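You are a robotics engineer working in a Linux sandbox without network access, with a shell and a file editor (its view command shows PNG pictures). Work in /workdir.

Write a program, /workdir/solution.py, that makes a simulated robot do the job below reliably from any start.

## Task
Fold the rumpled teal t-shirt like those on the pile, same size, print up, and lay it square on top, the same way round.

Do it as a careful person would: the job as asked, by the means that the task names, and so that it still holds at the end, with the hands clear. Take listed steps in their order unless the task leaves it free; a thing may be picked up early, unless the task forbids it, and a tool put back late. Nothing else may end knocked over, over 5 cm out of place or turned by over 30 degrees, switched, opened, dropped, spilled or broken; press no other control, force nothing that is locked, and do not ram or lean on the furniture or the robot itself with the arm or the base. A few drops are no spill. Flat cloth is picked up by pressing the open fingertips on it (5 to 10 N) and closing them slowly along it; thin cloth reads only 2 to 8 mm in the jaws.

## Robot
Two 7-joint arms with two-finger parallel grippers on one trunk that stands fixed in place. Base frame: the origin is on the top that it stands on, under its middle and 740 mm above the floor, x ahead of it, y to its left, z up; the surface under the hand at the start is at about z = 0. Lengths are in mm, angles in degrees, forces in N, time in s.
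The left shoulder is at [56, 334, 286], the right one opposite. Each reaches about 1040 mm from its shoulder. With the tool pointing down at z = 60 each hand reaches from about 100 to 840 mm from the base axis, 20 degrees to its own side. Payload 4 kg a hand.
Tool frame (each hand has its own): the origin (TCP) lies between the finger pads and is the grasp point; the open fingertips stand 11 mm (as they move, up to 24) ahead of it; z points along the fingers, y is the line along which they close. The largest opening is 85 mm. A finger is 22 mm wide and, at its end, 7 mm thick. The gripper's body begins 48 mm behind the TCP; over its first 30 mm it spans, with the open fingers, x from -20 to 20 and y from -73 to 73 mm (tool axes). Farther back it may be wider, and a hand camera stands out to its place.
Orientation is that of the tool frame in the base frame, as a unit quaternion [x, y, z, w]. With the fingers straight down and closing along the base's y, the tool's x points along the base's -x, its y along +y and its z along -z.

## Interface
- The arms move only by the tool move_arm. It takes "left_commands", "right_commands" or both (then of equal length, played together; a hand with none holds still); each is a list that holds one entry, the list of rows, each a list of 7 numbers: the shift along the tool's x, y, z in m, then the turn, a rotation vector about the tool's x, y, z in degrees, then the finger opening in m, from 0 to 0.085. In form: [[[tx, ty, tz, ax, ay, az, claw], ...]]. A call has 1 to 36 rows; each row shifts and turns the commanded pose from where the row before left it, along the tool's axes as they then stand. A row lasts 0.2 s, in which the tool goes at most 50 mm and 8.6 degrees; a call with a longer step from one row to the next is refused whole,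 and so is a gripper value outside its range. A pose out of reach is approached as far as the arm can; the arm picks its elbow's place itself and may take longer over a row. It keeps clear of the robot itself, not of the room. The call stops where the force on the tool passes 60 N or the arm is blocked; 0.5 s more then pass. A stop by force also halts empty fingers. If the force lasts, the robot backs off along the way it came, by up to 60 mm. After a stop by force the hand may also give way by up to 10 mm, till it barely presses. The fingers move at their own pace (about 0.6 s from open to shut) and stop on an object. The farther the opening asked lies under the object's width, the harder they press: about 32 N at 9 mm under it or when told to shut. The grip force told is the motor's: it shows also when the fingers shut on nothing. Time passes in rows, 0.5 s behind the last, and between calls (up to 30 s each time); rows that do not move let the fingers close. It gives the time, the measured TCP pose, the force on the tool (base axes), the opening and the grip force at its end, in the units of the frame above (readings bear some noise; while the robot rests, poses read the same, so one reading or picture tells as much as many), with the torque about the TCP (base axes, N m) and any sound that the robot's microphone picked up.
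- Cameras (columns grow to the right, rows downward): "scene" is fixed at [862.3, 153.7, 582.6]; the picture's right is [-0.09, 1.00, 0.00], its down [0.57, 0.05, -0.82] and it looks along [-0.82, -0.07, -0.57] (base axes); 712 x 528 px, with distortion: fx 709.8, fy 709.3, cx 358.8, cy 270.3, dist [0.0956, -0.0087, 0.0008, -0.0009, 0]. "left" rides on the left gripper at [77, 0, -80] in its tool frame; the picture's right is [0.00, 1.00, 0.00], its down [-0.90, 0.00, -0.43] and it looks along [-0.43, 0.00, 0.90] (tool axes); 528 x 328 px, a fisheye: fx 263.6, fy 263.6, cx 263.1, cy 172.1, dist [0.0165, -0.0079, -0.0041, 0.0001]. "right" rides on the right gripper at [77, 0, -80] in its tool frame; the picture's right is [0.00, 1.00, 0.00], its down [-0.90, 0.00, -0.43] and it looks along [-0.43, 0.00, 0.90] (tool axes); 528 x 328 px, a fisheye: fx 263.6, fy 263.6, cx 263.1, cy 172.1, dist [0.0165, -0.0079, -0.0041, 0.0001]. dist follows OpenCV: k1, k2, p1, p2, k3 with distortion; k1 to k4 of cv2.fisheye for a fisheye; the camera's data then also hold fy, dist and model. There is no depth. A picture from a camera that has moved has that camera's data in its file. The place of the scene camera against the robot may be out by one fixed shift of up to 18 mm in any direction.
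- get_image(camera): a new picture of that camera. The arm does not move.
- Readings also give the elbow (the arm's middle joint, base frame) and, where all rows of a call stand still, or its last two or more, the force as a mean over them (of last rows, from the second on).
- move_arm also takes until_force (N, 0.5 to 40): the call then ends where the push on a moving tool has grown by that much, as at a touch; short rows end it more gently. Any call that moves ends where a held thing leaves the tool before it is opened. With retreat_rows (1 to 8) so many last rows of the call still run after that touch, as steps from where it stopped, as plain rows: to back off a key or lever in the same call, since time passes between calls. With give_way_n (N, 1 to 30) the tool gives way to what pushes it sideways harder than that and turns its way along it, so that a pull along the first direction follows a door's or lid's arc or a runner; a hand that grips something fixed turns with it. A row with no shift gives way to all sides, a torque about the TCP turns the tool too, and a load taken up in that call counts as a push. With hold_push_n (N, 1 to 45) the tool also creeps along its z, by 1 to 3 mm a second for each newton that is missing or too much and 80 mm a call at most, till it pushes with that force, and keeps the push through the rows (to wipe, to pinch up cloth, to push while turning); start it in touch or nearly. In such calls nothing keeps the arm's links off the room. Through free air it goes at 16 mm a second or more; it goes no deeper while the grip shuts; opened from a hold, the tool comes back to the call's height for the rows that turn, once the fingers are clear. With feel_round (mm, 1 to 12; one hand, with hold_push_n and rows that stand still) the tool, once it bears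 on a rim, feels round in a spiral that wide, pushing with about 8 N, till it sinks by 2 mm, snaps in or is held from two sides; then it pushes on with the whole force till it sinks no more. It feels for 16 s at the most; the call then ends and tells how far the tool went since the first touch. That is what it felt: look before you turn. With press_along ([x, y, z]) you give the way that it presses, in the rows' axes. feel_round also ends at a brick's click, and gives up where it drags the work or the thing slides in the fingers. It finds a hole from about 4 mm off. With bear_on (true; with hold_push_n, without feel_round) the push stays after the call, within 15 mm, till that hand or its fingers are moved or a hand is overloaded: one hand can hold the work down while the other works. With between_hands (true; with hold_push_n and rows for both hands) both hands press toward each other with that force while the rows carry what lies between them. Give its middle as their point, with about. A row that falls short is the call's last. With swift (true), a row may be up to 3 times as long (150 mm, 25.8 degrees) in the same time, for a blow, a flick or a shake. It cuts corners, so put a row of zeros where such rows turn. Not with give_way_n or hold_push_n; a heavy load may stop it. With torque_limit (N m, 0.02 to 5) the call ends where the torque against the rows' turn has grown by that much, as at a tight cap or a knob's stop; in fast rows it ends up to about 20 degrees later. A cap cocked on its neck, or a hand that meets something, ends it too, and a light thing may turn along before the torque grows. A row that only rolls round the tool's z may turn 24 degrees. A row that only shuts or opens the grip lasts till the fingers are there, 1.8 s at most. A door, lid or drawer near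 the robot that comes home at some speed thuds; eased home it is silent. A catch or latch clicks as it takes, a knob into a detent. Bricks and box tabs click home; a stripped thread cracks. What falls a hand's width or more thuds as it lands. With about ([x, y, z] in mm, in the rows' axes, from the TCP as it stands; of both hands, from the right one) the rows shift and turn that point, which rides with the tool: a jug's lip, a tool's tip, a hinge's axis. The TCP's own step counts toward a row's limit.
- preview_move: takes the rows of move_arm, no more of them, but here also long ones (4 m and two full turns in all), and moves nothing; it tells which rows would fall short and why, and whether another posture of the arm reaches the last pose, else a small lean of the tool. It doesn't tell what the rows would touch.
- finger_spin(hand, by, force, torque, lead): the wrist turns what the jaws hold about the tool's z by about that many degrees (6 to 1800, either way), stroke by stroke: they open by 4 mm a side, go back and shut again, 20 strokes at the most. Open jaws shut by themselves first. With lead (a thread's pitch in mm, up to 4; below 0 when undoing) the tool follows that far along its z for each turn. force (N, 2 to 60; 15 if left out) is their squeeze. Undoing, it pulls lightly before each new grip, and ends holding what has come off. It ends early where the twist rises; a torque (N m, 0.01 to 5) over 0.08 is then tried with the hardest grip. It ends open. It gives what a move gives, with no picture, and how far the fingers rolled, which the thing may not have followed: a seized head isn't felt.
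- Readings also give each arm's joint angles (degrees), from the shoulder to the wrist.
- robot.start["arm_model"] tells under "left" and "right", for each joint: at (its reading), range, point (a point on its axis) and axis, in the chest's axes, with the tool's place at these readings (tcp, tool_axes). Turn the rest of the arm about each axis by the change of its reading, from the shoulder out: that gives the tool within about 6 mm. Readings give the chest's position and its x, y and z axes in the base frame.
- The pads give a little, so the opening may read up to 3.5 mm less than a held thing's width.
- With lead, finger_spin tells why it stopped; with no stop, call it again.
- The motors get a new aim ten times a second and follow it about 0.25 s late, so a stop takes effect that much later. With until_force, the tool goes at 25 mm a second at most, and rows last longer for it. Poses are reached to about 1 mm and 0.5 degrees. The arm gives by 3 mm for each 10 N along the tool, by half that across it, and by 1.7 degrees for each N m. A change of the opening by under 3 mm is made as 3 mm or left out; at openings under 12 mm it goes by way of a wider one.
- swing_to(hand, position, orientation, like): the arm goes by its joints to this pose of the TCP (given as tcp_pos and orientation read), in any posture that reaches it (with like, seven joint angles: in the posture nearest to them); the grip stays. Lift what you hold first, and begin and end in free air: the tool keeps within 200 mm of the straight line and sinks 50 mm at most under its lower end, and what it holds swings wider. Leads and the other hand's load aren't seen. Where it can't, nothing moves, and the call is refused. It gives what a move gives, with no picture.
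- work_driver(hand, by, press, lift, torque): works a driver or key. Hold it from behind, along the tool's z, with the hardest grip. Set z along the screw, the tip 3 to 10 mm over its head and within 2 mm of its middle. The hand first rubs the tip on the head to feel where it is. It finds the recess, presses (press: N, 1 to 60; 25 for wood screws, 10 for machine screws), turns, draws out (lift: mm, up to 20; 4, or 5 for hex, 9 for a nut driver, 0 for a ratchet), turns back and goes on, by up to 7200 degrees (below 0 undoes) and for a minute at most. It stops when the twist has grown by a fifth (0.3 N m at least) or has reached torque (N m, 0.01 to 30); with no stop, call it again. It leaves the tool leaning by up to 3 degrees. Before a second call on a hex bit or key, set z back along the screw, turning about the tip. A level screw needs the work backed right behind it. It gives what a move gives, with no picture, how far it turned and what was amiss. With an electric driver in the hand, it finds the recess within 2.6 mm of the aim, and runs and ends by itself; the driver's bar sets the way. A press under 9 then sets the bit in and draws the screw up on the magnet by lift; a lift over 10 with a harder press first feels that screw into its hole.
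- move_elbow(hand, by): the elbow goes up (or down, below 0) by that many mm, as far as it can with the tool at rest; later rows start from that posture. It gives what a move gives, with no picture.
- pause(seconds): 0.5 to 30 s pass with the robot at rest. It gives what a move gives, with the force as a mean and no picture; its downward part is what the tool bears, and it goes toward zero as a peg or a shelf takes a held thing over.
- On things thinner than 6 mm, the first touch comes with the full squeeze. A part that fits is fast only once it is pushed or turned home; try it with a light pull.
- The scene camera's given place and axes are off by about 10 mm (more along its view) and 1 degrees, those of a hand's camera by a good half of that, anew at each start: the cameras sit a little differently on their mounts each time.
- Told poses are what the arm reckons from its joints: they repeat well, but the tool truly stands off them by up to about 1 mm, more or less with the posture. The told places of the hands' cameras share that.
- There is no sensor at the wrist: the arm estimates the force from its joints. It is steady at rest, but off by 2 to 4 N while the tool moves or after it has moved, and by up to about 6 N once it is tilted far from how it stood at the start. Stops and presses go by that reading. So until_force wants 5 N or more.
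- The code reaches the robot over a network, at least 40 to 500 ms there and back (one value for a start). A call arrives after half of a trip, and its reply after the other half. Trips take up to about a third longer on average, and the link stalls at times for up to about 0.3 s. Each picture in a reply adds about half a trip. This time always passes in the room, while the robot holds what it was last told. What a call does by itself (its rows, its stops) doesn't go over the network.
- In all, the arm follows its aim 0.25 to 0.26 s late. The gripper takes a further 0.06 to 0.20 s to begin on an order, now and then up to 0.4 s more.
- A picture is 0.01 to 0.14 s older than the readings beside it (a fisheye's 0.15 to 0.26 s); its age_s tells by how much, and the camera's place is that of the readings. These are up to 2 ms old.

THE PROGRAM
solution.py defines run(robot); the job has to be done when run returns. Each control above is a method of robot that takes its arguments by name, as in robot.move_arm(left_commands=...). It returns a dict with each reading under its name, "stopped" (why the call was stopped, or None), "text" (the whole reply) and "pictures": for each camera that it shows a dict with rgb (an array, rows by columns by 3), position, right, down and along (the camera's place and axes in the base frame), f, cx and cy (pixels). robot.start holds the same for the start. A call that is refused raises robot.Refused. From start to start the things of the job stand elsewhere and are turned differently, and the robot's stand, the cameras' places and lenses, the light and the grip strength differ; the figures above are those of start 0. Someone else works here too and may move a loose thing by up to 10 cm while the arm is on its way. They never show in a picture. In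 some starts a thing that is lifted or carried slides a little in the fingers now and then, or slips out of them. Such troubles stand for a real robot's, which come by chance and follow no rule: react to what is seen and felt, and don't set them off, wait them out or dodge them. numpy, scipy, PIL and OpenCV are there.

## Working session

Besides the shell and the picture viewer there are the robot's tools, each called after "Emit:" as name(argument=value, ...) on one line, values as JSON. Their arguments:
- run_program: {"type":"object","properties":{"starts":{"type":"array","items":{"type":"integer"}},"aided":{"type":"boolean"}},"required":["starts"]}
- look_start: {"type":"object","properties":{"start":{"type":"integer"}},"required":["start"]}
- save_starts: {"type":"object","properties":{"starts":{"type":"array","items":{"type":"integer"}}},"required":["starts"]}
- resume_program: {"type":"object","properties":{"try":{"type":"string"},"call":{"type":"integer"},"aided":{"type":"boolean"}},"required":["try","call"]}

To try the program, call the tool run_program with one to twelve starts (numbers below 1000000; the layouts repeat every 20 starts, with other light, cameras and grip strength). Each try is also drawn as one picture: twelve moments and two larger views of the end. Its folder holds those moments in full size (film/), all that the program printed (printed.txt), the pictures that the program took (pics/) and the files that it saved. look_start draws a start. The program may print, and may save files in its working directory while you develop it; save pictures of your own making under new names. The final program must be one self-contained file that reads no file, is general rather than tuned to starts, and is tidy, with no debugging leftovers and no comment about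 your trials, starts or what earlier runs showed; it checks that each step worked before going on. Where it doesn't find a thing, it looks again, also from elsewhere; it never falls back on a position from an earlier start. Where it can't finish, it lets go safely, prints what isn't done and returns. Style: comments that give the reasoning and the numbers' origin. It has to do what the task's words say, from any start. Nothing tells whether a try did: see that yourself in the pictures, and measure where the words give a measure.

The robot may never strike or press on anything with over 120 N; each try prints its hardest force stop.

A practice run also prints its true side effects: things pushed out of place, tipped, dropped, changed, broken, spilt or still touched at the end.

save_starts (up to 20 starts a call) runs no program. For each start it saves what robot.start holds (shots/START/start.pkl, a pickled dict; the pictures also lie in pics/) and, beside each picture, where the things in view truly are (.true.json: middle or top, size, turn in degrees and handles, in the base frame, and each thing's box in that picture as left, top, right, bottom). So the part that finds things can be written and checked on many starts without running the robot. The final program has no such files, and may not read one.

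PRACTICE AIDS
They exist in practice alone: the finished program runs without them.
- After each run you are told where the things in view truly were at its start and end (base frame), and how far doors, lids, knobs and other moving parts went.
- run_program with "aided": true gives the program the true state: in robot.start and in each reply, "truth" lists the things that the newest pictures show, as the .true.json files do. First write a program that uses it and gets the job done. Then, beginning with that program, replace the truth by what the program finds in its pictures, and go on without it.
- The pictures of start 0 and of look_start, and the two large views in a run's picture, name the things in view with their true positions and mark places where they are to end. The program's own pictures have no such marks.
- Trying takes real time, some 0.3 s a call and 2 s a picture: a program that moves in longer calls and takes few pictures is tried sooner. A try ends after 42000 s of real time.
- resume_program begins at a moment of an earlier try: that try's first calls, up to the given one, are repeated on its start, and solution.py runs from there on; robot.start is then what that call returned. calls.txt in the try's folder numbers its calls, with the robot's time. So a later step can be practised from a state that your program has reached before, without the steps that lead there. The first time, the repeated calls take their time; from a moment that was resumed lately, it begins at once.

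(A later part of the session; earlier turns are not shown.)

View /workdir/tmp/v037_0.png

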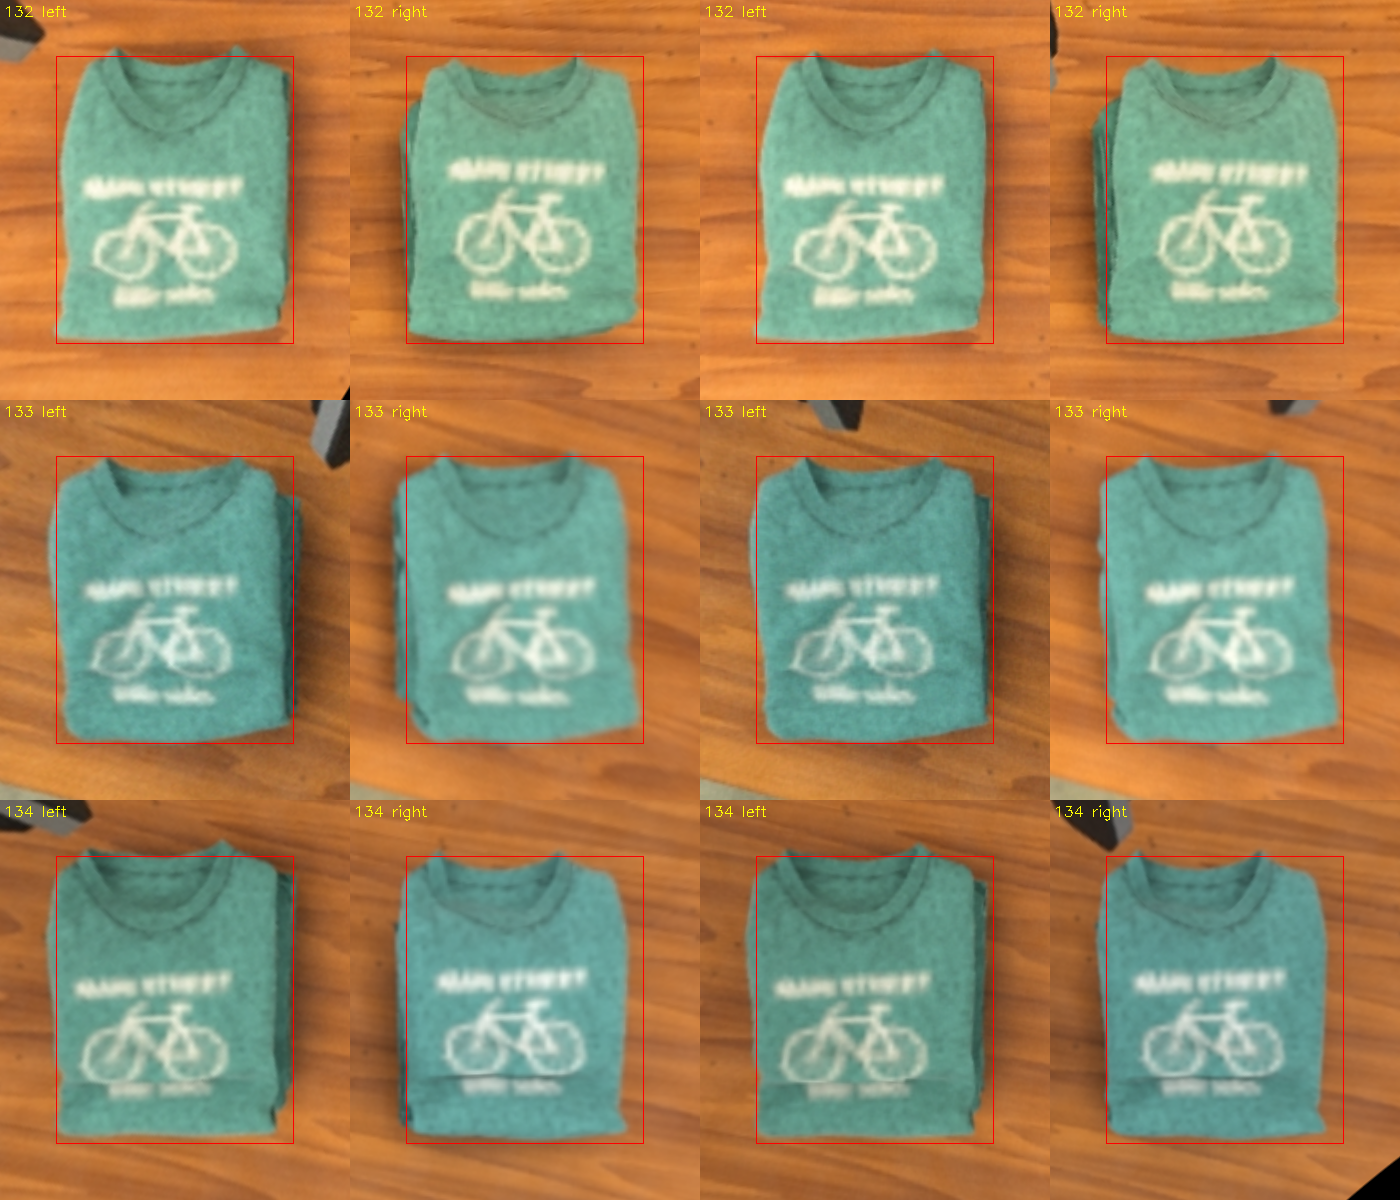

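View /workdir/tmp/v037_1.png

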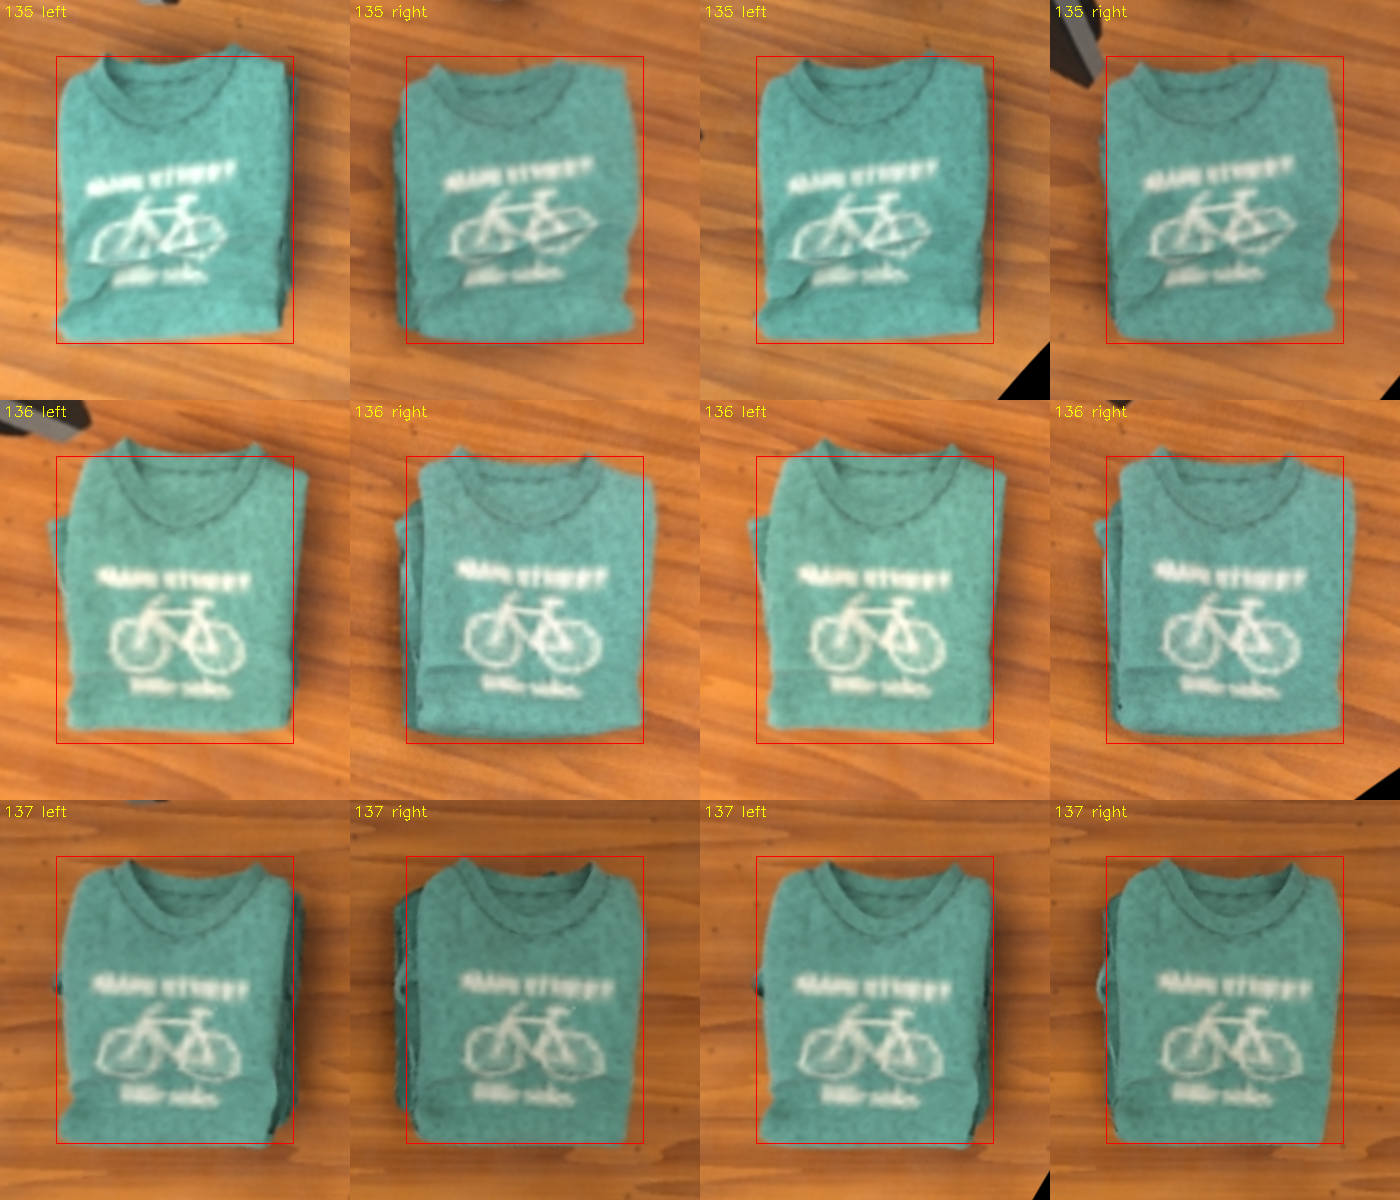

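View /workdir/tmp/v037_2.png

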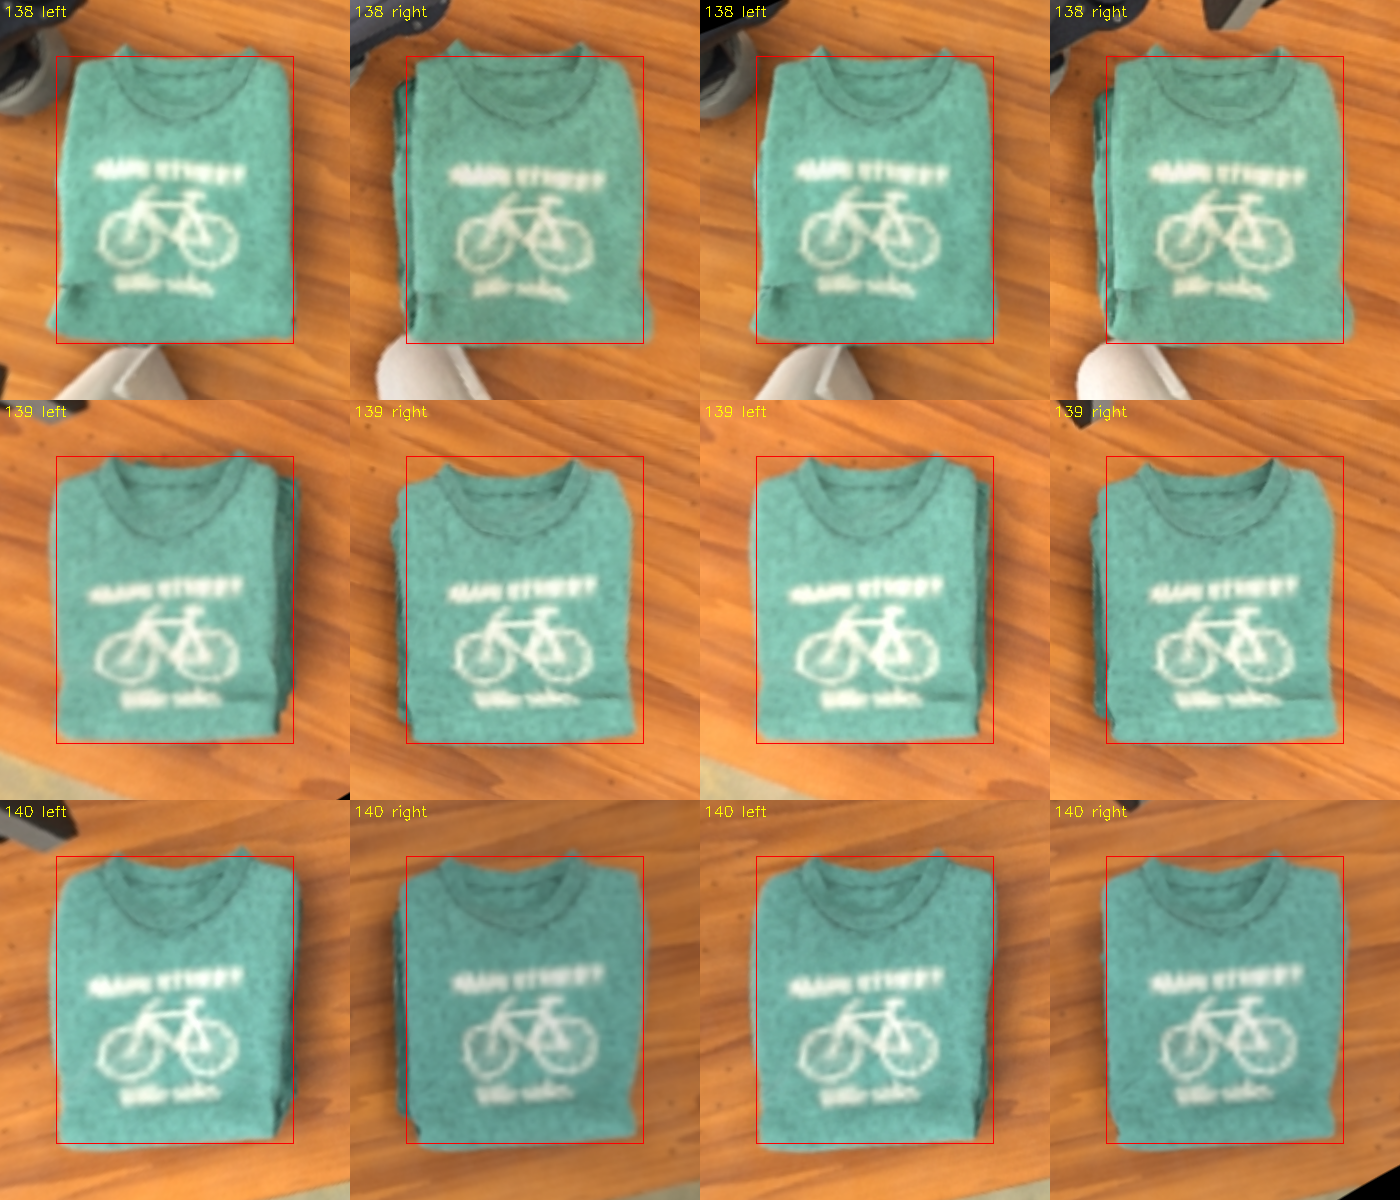

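View /workdir/tmp/v037_3.png

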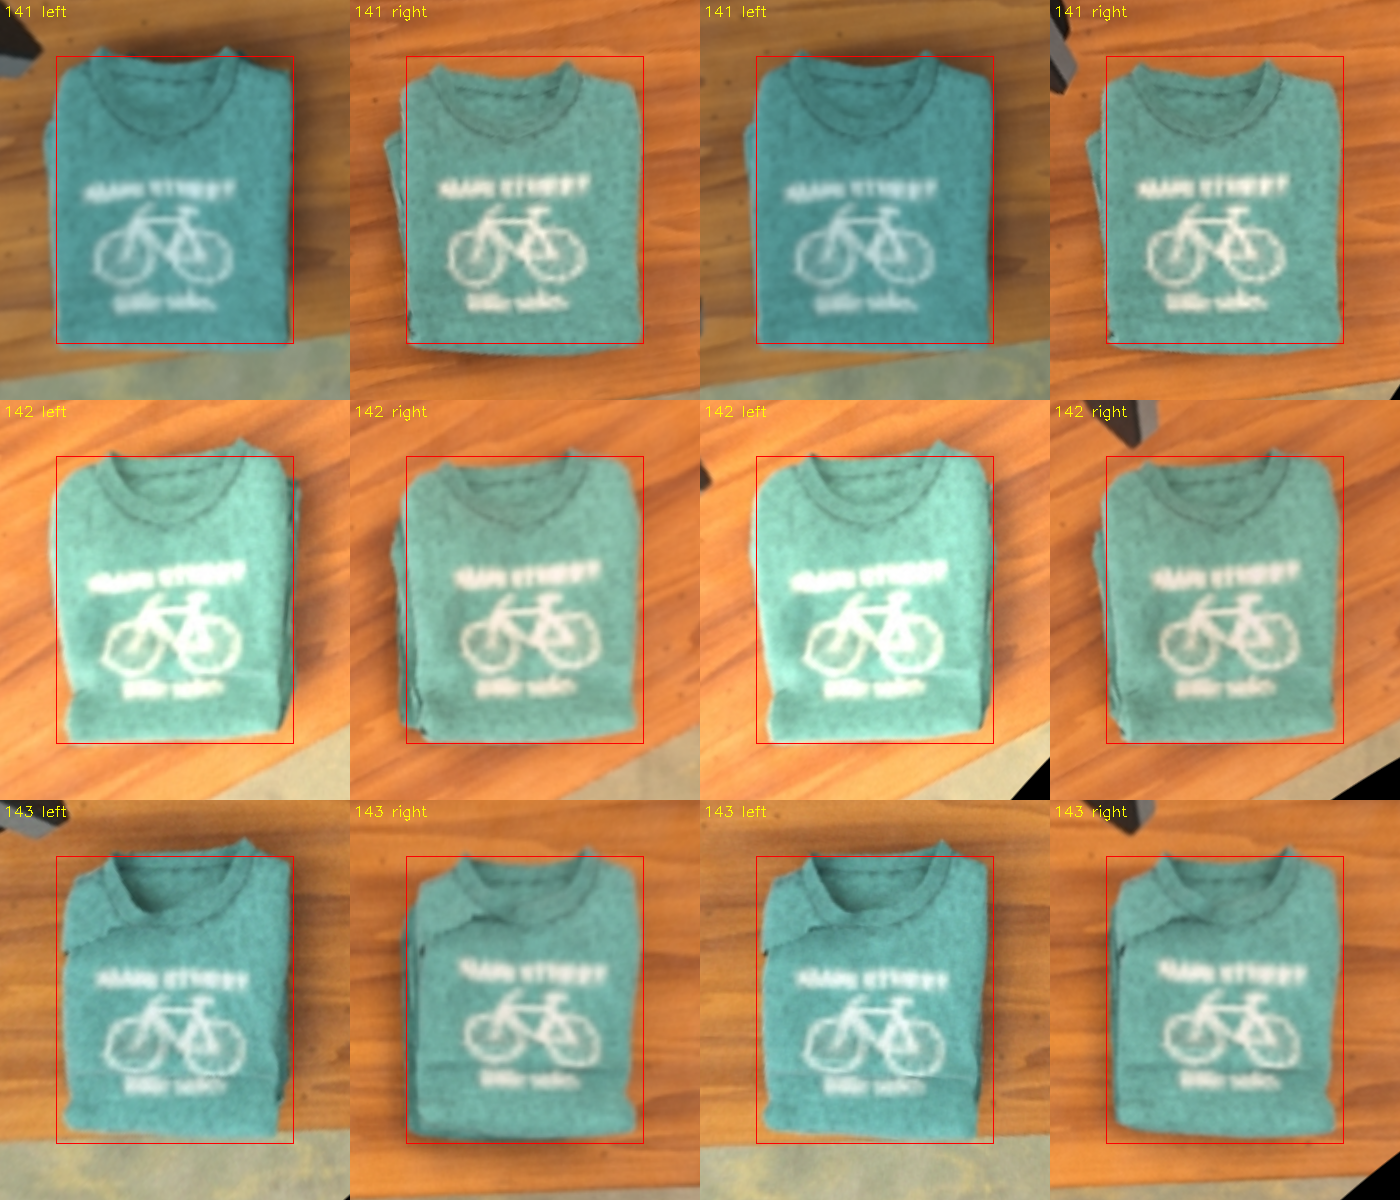

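```bash
cd /workdir; ls -la --time-style=full-iso runs/036_start435/printed.txt runs/037_start13{2,3,5}/{solution.py,printed.txt} ; wc -l src/*; cat tmp/fin.sh; ls dev tmp | head -150; nproc; free -g
```

```text
-rw-r--r-- 1 agent agent     0 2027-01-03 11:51:55.962576829 +0000 runs/036_start435/printed.txt
-rw-r--r-- 1 agent agent    99 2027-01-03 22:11:54.180145788 +0000 runs/037_start132/printed.txt
-rw-r--r-- 1 agent agent 92614 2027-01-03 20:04:02.109782818 +0000 runs/037_start132/solution.py
-rw-r--r-- 1 agent agent    35 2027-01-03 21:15:25.076002841 +0000 runs/037_start133/printed.txt
-rw-r--r-- 1 agent agent 92614 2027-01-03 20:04:02.380750372 +0000 runs/037_start133/solution.py
-rw-r--r-- 1 agent agent   162 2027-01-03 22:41:23.744220425 +0000 runs/037_start135/printed.txt
-rw-r--r-- 1 agent agent 92614 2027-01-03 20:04:21.881748990 +0000 runs/037_start135/solution.py
  104 src/a_head.py
  217 src/b_body.py
  163 src/c_views.py
  121 src/d_plan.py
   38 src/dev.py
  179 src/e_shirt.py
  138 src/e_sight.py
  117 src/f_hands.py
  191 src/g_ways.py
   86 src/h_sites.py
  370 src/j_job.py
 1724 total
# the final program: the sources without the debugging lines
cd /workdir; cat src/[a-y]_*.py | grep -vE "^ *print\('|self\.final = " > solution.py; python -m pyflakes solution.py 2>/dev/null; python -c "import ast;ast.parse(open('solution.py').read())"; wc -l solution.py; date
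dev:
common.py
e1.py
e10.py
e2.py
e3.py
e4.py
e5.py
e6.py
e7.py
e8.py
e9.py
hook.py
lib0.py
lib1.py
lib2.py
surv.py
util.py
x1.py
x2.py
x3.py
x4.py
x5.py
x6.py
x7.py

tmp:
a.png
b.png
b1.png
b2.png
b3.png
b4.png
e.py
e1.py
e2.py
e3.py
e30.py
e31.py
e32.py
e40.py
e41.py
e42.py
e43.py
e44.py
e45.py
e60.py
e61.py
e62.py
ed.py
ends.py
ends034_full.png
fin.py
fin.sh
fin2.py
final_034.py
fv.py
geo.py
h.py
heaps.pkl
hv.py
inks.pkl
kin.py
last.sh
lay20.pkl
lg.sh
load.py
looks.py
m034.py
mk.sh
mont.py
mounts.pkl
om.py
piles.pkl
pv.py
rejob.py
rs.py
s15.png
sc0.png
sc1.png
show.py
sites.png
sites15.pkl
sm.sh
sol_all.py
src_015
src_018
src_022
src_024
src_026
src_028
src_032
src_033
src_034
src_036
src_037
syn.out
syn.py
t1.py
t10.py
t11.py
t12.py
t13.py
t14.py
t15.out
t15.py
t16.py
t17.py
t18.py
t19.py
t2.py
t20.py
t21.py
t22.py
t23.py
t24.py
t25.py
t26.py
t27.py
t28.py
t29.py
t3.py
t30.py
t31.py
t32.py
t33.py
t34.py
t35.py
t36.py
t37.py
t38.py
t39.py
t4.py
t40.py
t41.py
t42.py
t43.py
t44.py
t45.py
t46.py
t47.py
t48.py
t49.py
t5.py
t50.py
t51.py
t52.py
t53.py
t54.py
t55.py
2
               total        used        free      shared  buff/cache   available
Mem:               3           0           3           0           0           3
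Swap:              0           0           0
```

```bash
cd /workdir; sed -n 1290,1343p solution.py; sed -n 1384,1627p solution.py
```

```text
    sides = [cost(pattern.side_fold(site, s, site.world(pattern.side_picks(s)))) for s in (1, -1) if s not in done]
    if sides and min(sides) == np.inf:
        return np.inf
    last = cost(pattern.hem_fold(site))
    if last < np.inf:
        last += cost(pattern.carry(pattern.packet(site), table.pile), 7.0)
    # A later step that is out of reach takes one more slide.
    return np.minimum([*sides, last], 50.0).sum() if sides else last


def lanes(table, middle):
    """Where to draw the shirt out by one corner, which ends at the place's origin, so that both its ends can be pinched."""
    line = np.column_stack([np.arange(-500, 1, 50.0), np.zeros(11)])
    # It may come to lie 150 mm to either side, and slides off the table if much of it hangs over: the edge counts far more than the pile.
    needs = [(line[2:-1], 85, -55), (line[1:], 0, -110), (np.array([(10, 0), (-420, 0), (-500, 0)]), 50, 0), (np.array([(-560, 0)]), 20, 60)]
    return rank_places(table, needs, [(line[-1:], line[:3])], [(-560, 0)],
                       lambda place: 0.03 * norm(place.world([(-580, 0)])[:, 0] - middle) + 0.1 * norm(place.world([(-250, 0)])[:, 0] - (350, 0)), 90.0)


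def spreads(table, a, b):
    """Where to lay the shirt down by two far ends, so that either end can be pinched together with the far corner."""
    half = np.array([(15, 0), (15, 80), (15, 165), (15, 250), (-100, 230), (-200, 180), (-280, 130), (-290, 40)], float)
    needs = [(np.vstack([half, half * (1, -1)]), 15, 0), (np.array([(-120, -100), (-120, 0), (-120, 100)]), 100, 0),
             (np.array([(-330, -130), (-330, 0), (-330, 130)]), 5, 60)]
    pairs = [([(0, 220)], [(0, -220)])] + [([(0, 220 * s)], [(-260, 110 * s)]) for s in (1, -1)]
    return rank_places(table, needs, pairs, [(-330, -130), (-330, 0), (-330, 130)],
                       lambda place: 0.4 * abs(wrap(place.heading + 90 - bearing(a - b), 180)), 60.0)


# ---------------------------------------------------------------- the job

# One go at the job takes 10 to 15 minutes, and twice that on a cramped table.
TIME_FOR_CARE = 3000.0  # for so many seconds the work is held to tighter limits than the task's
TIME_TO_UNDO = 5400.0   # till then a shirt that lies askew on the pile is taken off again
TIME_IN_ALL = 7200.0    # then the robot gives up
# Poses of the left hand, mirrored for the right one, from which the table is surveyed: x, y, z, heading, lean.
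# Ahead, inward, outward, then two low ones: near and far views together tell a camera's shift from its turn.
LOOKOUTS = [(420, 230, 560, -20, 22), (330, 230, 540, -95, 22), (340, 480, 520, 70, 25), (330, 230, 300, -30, 25), (260, 300, 330, 40, 10)]
MORE_LOOKOUTS = [(520, 330, 460, 10, 25), (250, 560, 460, 110, 20), (380, 180, 450, -50, 10)]


class Job(Worker):
    def __init__(self, robot):
        super().__init__(robot)
        # where: the shirt is expected there; levels: all readings of the pile's height; sites: the costs of those that were weighed.
        self.where, self.pattern, self.levels, self.sites = np.array([420.0, 0.0]), None, [], {}

    def spent(self):
        return self.arms.now["time_s"] - self.robot.start["time_s"]

    def haste(self):
        """Grows from 0 to 1 with the time spent. The more it is, the nearer to the task's limits the work may come."""
        return min(self.spent() / TIME_FOR_CARE, 1.0)

    def find(self, level=4.0):
        """Look at the shirt, and whether the pile is still in its place."""
        elsewhere = iter(np.array([(420.0, 0.0), (280.0, 480.0), (280.0, -480.0)]))
        for _ in range(6):
            views = self.look(self.where)
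            self.note_pile(folded_shirt(views, self.table.pile.origin, self.table.pile.top)[1], 12.0, 20.0)
            sight = Sight(views, Grid.round(self.where, 560, 2.0), level, self.table.pile)
            # Even in a heap it covers 30000 square mm. What is much smaller is a part of it that hangs from the pile.
            pieces = [piece for piece in sight.pieces(12000) if (self.table.room(sight.grid.xy[piece]) > -10).mean() > 0.3]
            if pieces:
                cloth, aimed = Cloth(sight, pieces[0]), self.where
                self.where = cloth.middle
                if norm(cloth.middle - aimed) < 170:
                    return cloth
            elif (spot := next(elsewhere, None)) is not None:
                self.where = spot
            else:
                break
        raise Lost("the shirt is not to be seen on the table")

    def begin(self, choices, tolerance=4.0):
        """The best plan for the choices that the arms can follow, with the hands at its beginning. None if there is none."""
        return next(filter(self.ready, plan_moves(choices, self.table, tolerance)[:3]), None)

    def begin_at(self, places, choices, tries):
        """The same at the first of the places where there is one, and that place."""
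        for _, place in itertools.islice(places, tries):
            plan = self.begin(choices(place))
            if plan:
                return plan, place
        return None, None

    def draw_out(self, cloth):
        """Hang the shirt by one corner and trail it out on the table. What hung lowest is a true corner of it, and now lies farthest back."""
        corners = [*cloth.ends()] + [cloth.outermost(toward(way)) for way in range(0, 360, 45)]
        if len(self.released):
            corners.sort(key=lambda corner: -norm(corner - self.released).min())
        for corner in corners:
            bite = cloth.bite(corner, self.misses)
            if self.table.room(bite[0] + 45 * toward(bite[1])) < 3:
                continue
            plan, lane = self.begin_at(lanes(self.table, cloth.middle), lambda lane: lay_grips(
                [bite], cloth.middle, [lane.origin], lane.heading, hang=510.0, drag=50.0, slack=20.0, gap=self.gap()), 6)
            if plan:
                self.where = lane.world((-220, 0))
                # The whole shirt hangs from one hand, and a single ply may slide out of it.
                return self.handle(plan, least=1.7 - 0.3 * min(self.misses, 3))
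        raise Trouble("no end of the shirt is within reach")

    def take_off(self):
        """Pinch whatever lies on the pile, and trail it out on the table."""
        pile = self.table.pile
        if self.misses > 3:
            raise Hopeless("the shirt is neither on the table nor on the pile")
        for spot, turn in itertools.product(np.roll([(-40, 0), (0, 45), (0, -45), (50, 0)], -self.misses, 0), (180, 90)):
            plan, lane = self.begin_at(lanes(self.table, pile.origin), lambda lane: lay_grips(
                [(pile.world(spot), pile.heading + turn)], pile.origin, [lane.origin], lane.heading, hang=400.0, drag=50.0,
                base=pile.top + 8, slack=40.0, skew=100.0, gap=44.0), 6)
            if plan:
                self.where = lane.world((-200, 0))
                return self.handle(plan)
        raise Hopeless("the shirt can't be taken off the pile")

    def gap(self):
        return 32.0 + 8 * min(self.misses, 2)

    def spread(self, cloth):
        """Lift the shirt by both ends and lay it down sideways: it then lies open but for one fold along that line."""
        bites = [cloth.bite(corner, self.misses) for corner in cloth.ends()]
        if min(self.table.room(pick + 45 * toward(out)) for pick, out in bites) < 3:
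            return False
        half = min(norm(bites[0][0] - bites[1][0]), 450.0) / 2
        plan, place = self.begin_at(spreads(self.table, *cloth.ends()), lambda place: [
            choice for s in (1, -1) for choice in lay_grips(bites, cloth.middle, place.world([(0, s * half), (0, -s * half)]),
                                                            place.heading, hang=310.0, drag=35.0, slack=20.0, gap=self.gap(), wipe=0.0)], 12)
        if plan:
            self.where = place.world((-130, 0))
            self.handle(plan)
        return plan is not None

    def rated(self, sites, done):
        """The first few sites at which the next fold can be done, best first."""
        found = []
        for count, (cost, site) in enumerate(itertools.islice(sites, 48)):
            key = (*site.origin, site.heading, *done)
            if key not in self.sites:
                self.sites[key] = site_cost(site, done, self.table, self.pattern)
            if np.isfinite(self.sites[key]):
                found.append((cost + 6 * self.sites[key], site))
            if len(found) >= (7 if count < 16 else 2):
                break
        return sorted(found, key=lambda entry: entry[0])

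    def lay_flat(self, cloth, fit, side, to):
        """Lift the shirt by the sleeve and the hem of one side and trail it out where it is to be folded, with
        those corners on the side 'to' of it. If that is its other side, it has been turned over."""
        out, picks, depths = fit.place.heading + 90 * side, fit.side_picks(side), np.arange(0, 37, 4.0)
        # The outer finger must find the table, so near its edge the pinch lies deeper in the cloth.
        roomy = self.table.room(picks[:, None] + (self.gap() + 6 - depths)[:, None] * toward(out)) >= 0
        if not roomy.any(1).all():
            return False
        deeper = depths[roomy.argmax(1)]
        bites = [(cloth.within(pick), out) for pick in picks - np.outer(deeper, toward(out))]
        # A site that costs over 1000 is a hand's width short of room or reach. With one side folded in, the shirt needs 160 mm less.
        for tucked in ([], [to]):
            sites = self.rated(fold_sites(self.table, self.pattern, tucked, lambda place: 0.0, 45.0, to), tucked)
            if sites and sites[0][0] < 1000:
                break
        plan, site = self.begin_at(sites, lambda site: self.pattern.lay(bites, deeper, cloth.middle, site, to, bool(tucked), self.gap()), 7)
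        if plan:
            # How smooth it comes to lie depends on how the hands lean there. If it takes many lays, other sites get their turn.
            self.table.worn.append((site, 30.0))
            self.where = site.world((LENGTH / 2, 0))
            self.handle(plan)
            self.tucked = tucked
        return plan is not None

    def rub_any(self, options):
        """Do the first of these rubs that the arms can. False if there is none."""
        plan = next(filter(None, map(self.begin, options)), None)
        if plan:
            self.rub(plan)
        return plan is not None

    def open_up(self):
        """Work the shirt open till it lies flat and smooth, print down."""
        stroked, smoothings, lacked = 0, 0, np.inf
        while self.spent() < TIME_IN_ALL:
            cloth = self.find()
            fit = cloth.fit(self.pattern.outline(self.tucked))[0]
            covered = fit.under([self.pattern.flap(s) for s in self.tucked])
            print_up = len(cloth.ink) * cloth.grid.step ** 2 > 500
            misfits = {s: fit.side_misfits(s) for s in (1, -1) if s not in self.tucked}
            whole = fit.stray < 2000 and fit.missing < 9000 and all(sleeve < 45 and hem < 26 for sleeve, hem in misfits.values())
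            # Cloth that is missing is pleated or folded under; half the collar makes 2000 square mm.
            full = fit.missing < 900 + 600 * self.haste()
            try:
                if self.tucked and not full and not print_up and fit.stray < 2000:
                    # A flap that came out a little wide leaves only a thin strip bare.
                    short, spot, way = fit.hollow()
                    full = short < 22 and fit.missing < 3000
                    # With so little room a new lay is rarely better, so the edges are drawn out as long as that helps.
                    if not full and fit.missing < min(16000, 0.9 * lacked) and self.rub_any(strokes(cloth, spot, way, covered)):
                        lacked = fit.missing
                        continue
                if whole and not print_up:
                    area, ridge, across = fit.ridges(covered)
                    # In a full outline, a ridge holds little cloth; one that stays after several strokes is only a soft wave.
                    if full and area < (4500 if self.tucked else 2500) + 250 * smoothings + 2000 * self.haste():
                        return fit
                    smoothings += 1
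                    if area > 2500 and stroked < 5 and self.rub_any(strokes(cloth, ridge, across, covered)):
                        stroked += 1
                        continue
                stroked, lacked = 0, np.inf
                # The corners that were last held may have a tuck in them, which a pinch there would keep.
                sides = sorted((s for s in misfits if fit.score > 330 and misfits[s].max() < 52),
                               key=lambda s: misfits[s].sum() + 40 * np.all(norm(fit.side_picks(s)[:, None] - self.released).min(1, initial=999) < 50))
                if any(self.lay_flat(cloth, fit, s, s * turn) for turn in ((-1, 1) if print_up else (1, -1)) for s in sides):
                    continue
                if len(self.released) != 1 or norm(np.subtract(*cloth.ends())) < 440 or not self.spread(cloth):
                    self.draw_out(cloth)
            except Trouble as trouble:
                print(trouble)
        raise Trouble("the shirt would not lie flat")

    def slide(self, fit, done):
        """Slide the shirt a little way, to where the hands can reach its next fold. Gives its new place."""
        marks = np.array([(0, 150), (0, -150), (LENGTH, 150), (LENGTH, -150)])

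        def distance(place):
            moved = norm(place.world(marks) - fit.place.world(marks)).max(-1)
            return 0.7 * moved + 5 * excess(moved - 150) + 10 * excess(25 - moved)

        for _, site in self.rated(fold_sites(self.table, self.pattern, done, distance, 24.0), done):
            if self.rub_any(slides(self.pattern.outline(done), fit.place, site)):
                return site
        raise Trouble("the hands can't reach the next fold")

    def can_carry(self, place):
        """Whether the arms could take the shirt to the pile once it is folded there."""
        plan = self.begin(self.pattern.carry(self.pattern.packet(place), self.table.pile), 7.0)
        if plan is None:
            self.table.worn.append((place, 300.0))
        return plan is not None

    def fold(self, fit):
        """Fold in both sides, then the hem up to the shoulders. Gives the shirt's place."""
        pattern, done = self.pattern, list(self.tucked)
        for _ in range(10):
            place, plan = fit.place, None
            try:
                for side in (s for s in (1, -1) if s not in done):
                    plan = self.begin(pattern.side_fold(place, side, fit.side_picks(side)), 6.0)
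                    if plan:
                        self.handle(plan)
                        done.append(side)
                        break
                if not plan and len(done) == 2 and self.can_carry(place):
                    plan = self.begin(pattern.hem_fold(place, fit), 6.0)
                    if plan:
                        self.handle(plan, pin=True, least=1.5)
                        return place
                if not plan:
                    place = self.slide(fit, done)
            except Missed as missed:
                print(missed)
            self.where = place.world((LENGTH / 2, 0))
            fit = Fit(self.find(), pattern.outline(done), place)
            if fit.stray > 1500 or fit.missing > 4000:
                raise Trouble("a side fold is not straight")
        raise Trouble("the folds did not come off")

    def see_packet(self, place):
        """Measure the folded shirt, and see that it is square and of the pile's size."""
        pile, self.where = self.table.pile, self.pattern.packet(place).origin
        cloth = self.find(10.0)
        fold, sides = cloth.askew(place.heading + 180), np.mean([cloth.askew(place.heading + turn) for turn in (90, -90)])
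        # Both the fold and the sides have a say in how it hangs.
        frame = Place(place.origin, place.heading + (fold + sides) / 2)
        low, high = np.percentile(frame.local(cloth.edge), (4, 96), axis=0)
        packet = Box(frame.world((low + high) / 2), frame.heading, *(high - low), 20.0)
        if max(abs(packet.length - pile.length), abs(packet.width - pile.width)) > 20:
            raise Trouble("the folded shirt is not of the pile's size")
        if abs(fold - sides) > 5 + 6 * self.haste():
            raise Trouble("the folded shirt is not square")
        return packet

    def stack(self, place):
        """Carry the packet to the pile."""
        self.measure_pile()
        for _ in range(3):
            plan = self.begin(self.pattern.carry(self.see_packet(place), self.table.pile, self.misses), 10.0)
            if plan is None:
                self.table.worn.append((place, 300.0))
                raise Trouble("the hands can't carry the folded shirt to the pile")
            try:
                # The outer ply alone reads 3 mm, all plies read 7 to 8. With less than all, a flap slips out on the way.
                return self.handle(plan, pin=True, turn_back=True, least=6.7 - 0.6 * self.misses)
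            except Missed as missed:
                print(missed)
        raise Trouble("the folded shirt can't be picked up")

    def check(self):
```

```bash
cd /workdir; cat src/e_sight.py src/f_hands.py
```

```text
# ---------------------------------------------------------------- what lies on the table

class Sight:
    """What several views agree on at the level z. A thing that stands higher covers different
    ground in each of them, so a cell is bare if any view shows wood there. hidden: a box to see past."""

    def __init__(self, views, grid, z, hidden=None):
        self.views, self.grid = views, grid
        self.wood, self.seen, teal = (np.zeros(grid.shape, bool) for _ in range(3))
        self.inks = []
        near = round(6 / grid.step)
        for view in views:
            rgb, shown = view.flatten(grid, z)
            if hidden is not None:
                block = np.vstack([at(hidden.corners(14), level) for level in (0.0, hidden.top + 4)])
                shadow = view.land(view.rays(block), z)
                shown &= ~grid.paint(shadow[spatial.ConvexHull(shadow).vertices])
            green, cloth = greenness(rgb), grow(grow(is_cloth(rgb) & shown, -1), 1)
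            # The blurred border is cut half way between the two colours.
            bare = shown & (green < -0.03) & grow(grow(view.is_wood(rgb), -1), near + 1)
            whole = ndimage.binary_fill_holes(grow(grow(cloth, 2 * near), -2 * near)) & ~bare
            ink = np.zeros(grid.shape, bool)
            if cloth.any():
                ink = grow(whole, -near) & (green < 0.5 * np.median(green[cloth])) & (rgb[..., 0] > 1.3 * np.median(rgb[cloth, 0]))
            self.wood |= bare
            self.seen |= bare | grow(whole, 1)
            teal |= whole
            self.inks.append(ink)
        self.cloth = ndimage.binary_fill_holes(grow(teal, 1) & ~self.wood)
        self.ink = np.any(self.inks, 0) & self.cloth

    def pieces(self, least):
        """The pieces of cloth that cover at least so many square mm, largest first."""
        return [piece for piece in patches(grow(grow(self.cloth, -1), 1)) if piece.sum() * self.grid.step ** 2 > least]


def box_round(points, top=0.0):
    middle, (a, b), angle = cv2.minAreaRect(points.astype(np.float32))
    return Box(np.array(middle), angle + 90 * (b > a), max(a, b), min(a, b), top)


def print_level(views, middle):
    """The height at which the views agree on the print round that place, and how well they do (0 to 1)."""
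    grid = Grid.round(middle, 170, 2.5)

    def agreement(z):
        inks = [ndimage.gaussian_filter(ink.astype(float), 1.0).ravel() for ink in Sight(views, grid, z).inks if ink.sum() > 150]
        if len(inks) < 2:
            return 0.0
        inks = unit(np.array(inks))
        return float((inks @ inks.T)[np.triu_indices(len(inks), 1)].mean())

    rough = max(np.arange(0.0, 150, 10), key=agreement)
    return max((agreement(z), z) for z in rough + np.arange(-8, 9, 2))[::-1]


def folded_shirt(views, middle, top=None):
    """How well the views agree on a print near that place, and the folded shirt that bears it; None if what is there isn't one."""
    top, agreement = print_level(views, middle) if top is None else (top, 1.0)
    # Its rounded edges reach out farthest some 10 mm below the top.
    sight = Sight(views, Grid.round(middle, 280, 1.5), top - 10)
    for piece in sorted(sight.pieces(15000), key=lambda piece: norm(sight.grid.xy[piece].mean(0) - middle))[:1]:
        points, ink = sight.grid.xy[piece], sight.grid.xy[piece & sight.ink]
        box = box_round(points, top)
        if len(ink) < 200 or len(points) * sight.grid.step ** 2 < 0.82 * box.length * box.width or box.distance(middle) > 20:
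            break
        # The print begins below the collar and runs on to the fold, so it lies off the middle, away from the collar.
        offset = box.local(ink.mean(0))
        if abs(offset[1]) > abs(offset[0]):
            box = replace(box, heading=box.heading + 90, length=box.width, width=box.length)
        return agreement, replace(box, heading=wrap(box.heading + 180 * (box.local(ink.mean(0))[0] > 0)))
    return agreement, None


class Table:
    """The table's top, and how much free room there is round each spot of it."""

    def __init__(self, views):
        self.grid = grid = Grid((-900, -1200), (1200, 1200), 4.0)
        sight = Sight(views, grid, 0.0)
        wood = patches(grow(grow(sight.wood, -2), 2))
        if not wood:
            raise Trouble("no table in sight")
        # The views show the top's rim too, which makes it look some 8 mm larger on every side.
        self.from_edge = -box_round(grid.xy[grow(wood[0], -1)]).distance(grid.xy) - 8
        self.pieces = [grid.xy[piece] for piece in sight.pieces(4000) if (self.from_edge[piece] > 0).mean() > 0.5]
        # Where no view shows wood or cloth, something stands.
        free = np.any([view.is_wood(rgb) & shown for view in views for rgb, shown in [view.flatten(grid)]], 0) | grow(sight.cloth, 5)
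        posts = np.min([norm(grid.xy - place) for place, *_ in POSTS], 0) - POST_RADIUS
        fixtures = grow(grow(~free & (self.from_edge > 16) & (posts > 25), -1), 3)
        self.from_fixtures = ndimage.gaussian_filter(grid.depth(~fixtures).clip(-50, 400), 1.5)
        # Cloth and fingers give the fixtures a wide berth, as a light sign is soon knocked over.
        self.from_things = self.from_standing = np.minimum(self.from_fixtures - 30, posts)
        # Hanging cloth must not get between the columns or behind them.
        robot = [(-900, -385), (115, -385), (115, -260), (55, -100), (55, 100), (115, 260), (115, 385), (-900, 385)]
        self.from_robot = np.minimum(grid.depth(~grid.paint(robot)), self.from_fixtures)
        # shunned: the hands and spots at which a hand has failed to take hold; worn: sites that were used, and how much that counts against them.
        self.pile, self.shunned, self.worn = None, [], []

    def mark(self, pile):
        # The lower shirts stick out from under the top one by a finger's width.
        self.pile, self.from_things = pile, np.minimum(self.from_standing, pile.distance(self.grid.xy) - 12)

    def over_pile(self, points):
        return np.hypot(excess(self.pile.distance(points)), excess(points[..., 2] - self.pile.top))

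    def over_fixtures(self, points):
        # What stands on a shop's table is taken to be 10 cm tall.
        return np.hypot(excess(self.grid.read(self.from_fixtures, points[..., :2])), excess(points[..., 2] - 100))

    def cells(self, xy):
        cells = np.clip(np.rint(self.grid.cell(xy)).astype(int), 0, np.array(self.grid.shape[::-1]) - 1)
        return cells[..., 1], cells[..., 0]

    def room(self, xy, overhang=0.0):
        """How far xy is from the nearest thing in the way, or from the table's edge moved out by overhang."""
        cells = self.cells(xy)
        return np.minimum(self.from_things[cells], self.from_edge[cells] + overhang)


def viewpoints(target, table, height, turn=0.0, apart=170.0):
    """Poses in which both cameras look down at the target, one from each side, with the fingers out of its way."""
    offsets = np.stack(np.meshgrid(*[np.arange(-600, 601, 30.0)] * 2), -1).reshape(-1, 2)
    poses, first = {}, None
    for h in sorted(HANDS, key=lambda h: norm(target - FOOT[h])):
        heading = np.full(len(offsets), bearing(target - FOOT[h]) + SIDE[h] * turn)
        # The middle of the view that the fingers leave free is 15 degrees off the tool's axis, toward them.
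        lean = toward(heading) * (15 + np.degrees(np.arctan2(-dot(offsets, toward(heading)), height)))[:, None]
        axes = tool_axes(heading, lean)
        p = at(target + offsets, height) - axes @ np.array([77.0, 0.0, -80.0])
        posture = Posture(h, p, heading, axes)
        fault = posture.faults(table).sum(-1) + (0 if first is None else posture.clash(first))
        k = np.argmin(norm(offsets - (0, SIDE[h] * apart)) + 30 * fault)
        poses[h] = Pose(p[k], heading[k], lean[k], 85.0)
        first = poses[h].posture(h)
    return poses


# ---------------------------------------------------------------- looking and handling

class Worker:
    """The robot with its eyes and hands, and what it knows of the table."""

    def __init__(self, robot):
        self.robot, self.arms = robot, Arms(robot)
        self.mounts = {h: np.zeros(6) for h in HANDS}
        self.table = None
        # Where the fingers last let go of the cloth, the side that they left folded in as they laid it out,
        # and how many pinches in a row have come up empty.
        self.released, self.tucked, self.misses = np.zeros((0, 2)), [], 0

    def photos(self, poses):
        # The last rows stand still, as a fisheye's picture is up to 0.26 s old.
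        self.arms.play({h: [pose, pose] for h, pose in poses.items()})
        return [View(h, self.robot.get_image(camera=h)["pictures"][h], self.mounts[h]) for h in poses]

    def look(self, target, height=600.0):
        """Four views of the target, so that fingers and arms hide no part of it in all of them."""
        views = []
        for poses in (viewpoints(target, self.table, height), viewpoints(target, self.table, height - 40, turn=45.0, apart=130.0)):
            if self.arms.swing(poses):
                views += self.photos(poses)
        if not views:
            raise Trouble("the cameras can't be brought over the table")
        return views

    def ready(self, plan):
        """Go to where the plan begins. False if the arms can't get there, or can't follow it from there."""
        return (self.arms.swing({**PARKED, **{h: way[0] for h, way in plan.poses.items()}})
                and self.arms.can_play({h: way[1:] for h, way in plan.poses.items()}))

    def handle(self, plan, pin=False, turn_back=False, least=0.8):
        """Pinch the cloth, take it along the plan's ways, and let go of it. least: what the jaws must then read;
        empty they read 0, with a single fold of this cloth about 2 mm. If it slips from one hand,
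        the other lays it down all the same, or with turn_back where it came from."""
        arms, ways = self.arms, plan.ways
        self.pinch(plan, least)
        self.released, self.tucked = np.array([grip.way[-1, :2] for grip in plan.grips.values()]), []
        grip = next(iter(plan.grips.values()))
        reached, last = 0, len(grip.way) - 1
        for stop in ([grip.rest] if grip.rest else []) + [last]:
            done = arms.play({h: way[reached + 1:stop + 1] for h, way in ways.items()})
            slipped = min(map(arms.width, ways)) < 0.8
            if slipped or not done:
                reached = min(range(reached, stop + 1), key=lambda k: sum(norm(way[k].p - arms.aim[h].p) for h, way in ways.items()))
                if max(map(arms.width, ways)) > 0.8:
                    rest = range(reached, 0, -1) if turn_back else range(min(reached + 1, last), last + 1)
                    arms.play({h: [way[k] for k in rest or [1]] for h, way in ways.items()})
                self.drop(ways)
                raise Trouble("the cloth slipped on the way" if slipped else "an arm was cut short on the way")
            reached = stop
        self.let_go(plan, pin)

    def drop(self, hands):
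        """Open the jaws where they are, and rise."""
        aim = self.arms.aim
        self.arms.play({h: [aim[h].moved(0, 40.0), aim[h].moved(UP * excess(HOVER + 25 - aim[h].p[2]), 40.0)] for h in hands})

    def retire(self):
        """Let go of whatever is held, and take the hands away from the work."""
        try:
            self.drop(HANDS)
            self.arms.swing(PARKED)
        except (Trouble, self.robot.Refused) as trouble:
            print("The hands are not parked:", trouble)

    def shun(self, plan, hands):
        self.table.shunned += [(h, plan.grips[h].way[0, :2]) for h in hands]

    def come_down(self, plan, ways):
        """Sink to 45 mm over the first of these poses, and then go through them, pressing on what is there."""
        if not (self.arms.play({h: [plan.poses[h][0].moved(0, way[0].gap), way[0].moved(UP * 45)] for h, way in ways.items()})
                and self.arms.play({h: [way[0].moved(UP * 10), *way] for h, way in ways.items()}, pressing=True)):
            self.shun(plan, [h for h in ways if h + " hand" in self.arms.now["text"]] or ways)
            self.drop(ways)
            raise Missed("a hand did not get down to the cloth")

    def pinch(self, plan, least):
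        # The inner finger stays where it is put down and pins the cloth, while the outer one sweeps the edge up to it.
        # Aiming 1 mm into the table presses with 5 to 8 N, as the arm gives by 3 mm for 10 N.
        depth, ways = 0.6 + 0.6 * min(self.misses, 2), {}
        for h, grip in plan.grips.items():
            gaps = grip.gap * np.array([1, 1, 0.8, 0.6, 0.4, 0.2, 0, 0, 0])
            ways[h] = [plan.ways[h][0].opened(gap, toward(grip.out[0])).moved(UP * (np.sin(np.radians(grip.cant)) * gap / 2 - depth)) for gap in gaps]
        self.misses += 1
        self.come_down(plan, ways)
        empty = [h for h in ways if self.arms.width(h) < least]
        if empty:
            self.shun(plan, empty if self.misses > 2 else [])
            self.drop(ways)
            raise Missed("a pinch came up short")
        self.misses = 0

    def let_go(self, plan, pin):
        """Open with the trailing finger at rest, so that the held edge unrolls forward, stroke it flat, and rise.
        With pin, that finger first comes down on the cloth and keeps it from springing back."""
        arms, ways = self.arms, {}
        if pin:
            arms.touch_down(plan.ways, 16.0)
        for h, grip in plan.grips.items():
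            on, wide = grip.onward(), grip.loose * grip.gap
            opening = [arms.aim[h].opened(gap, on).moved(-on * lag) for gap, lag in [(12.0, 3), (0.7 * wide, 2), (wide, 0)]]
            stroke = [plan.ways[h][-1].opened(wide, on).moved(on * s + UP * z) for s, z in [(0, 0), (grip.wipe, 0), (grip.wipe, 35)]]
            ways[h] = opening + stroke + [plan.poses[h][-1].moved(0, wide)]
        if not arms.play(ways):
            self.drop(ways)

    def rub(self, plan):
        """Press the shut fingertips on the cloth, slide them along their ways, and rise."""
        self.come_down(plan, {h: [way[0]] * 2 for h, way in plan.ways.items()})
        self.arms.play({h: way[1:] + way[-1:] * 2 for h, way in plan.ways.items()}, pace=10.0, pressing=True)
        if not self.arms.play({h: [self.arms.aim[h].moved(UP * 30), poses[-1]] for h, poses in plan.poses.items()}):
            self.drop(plan.ways)
```

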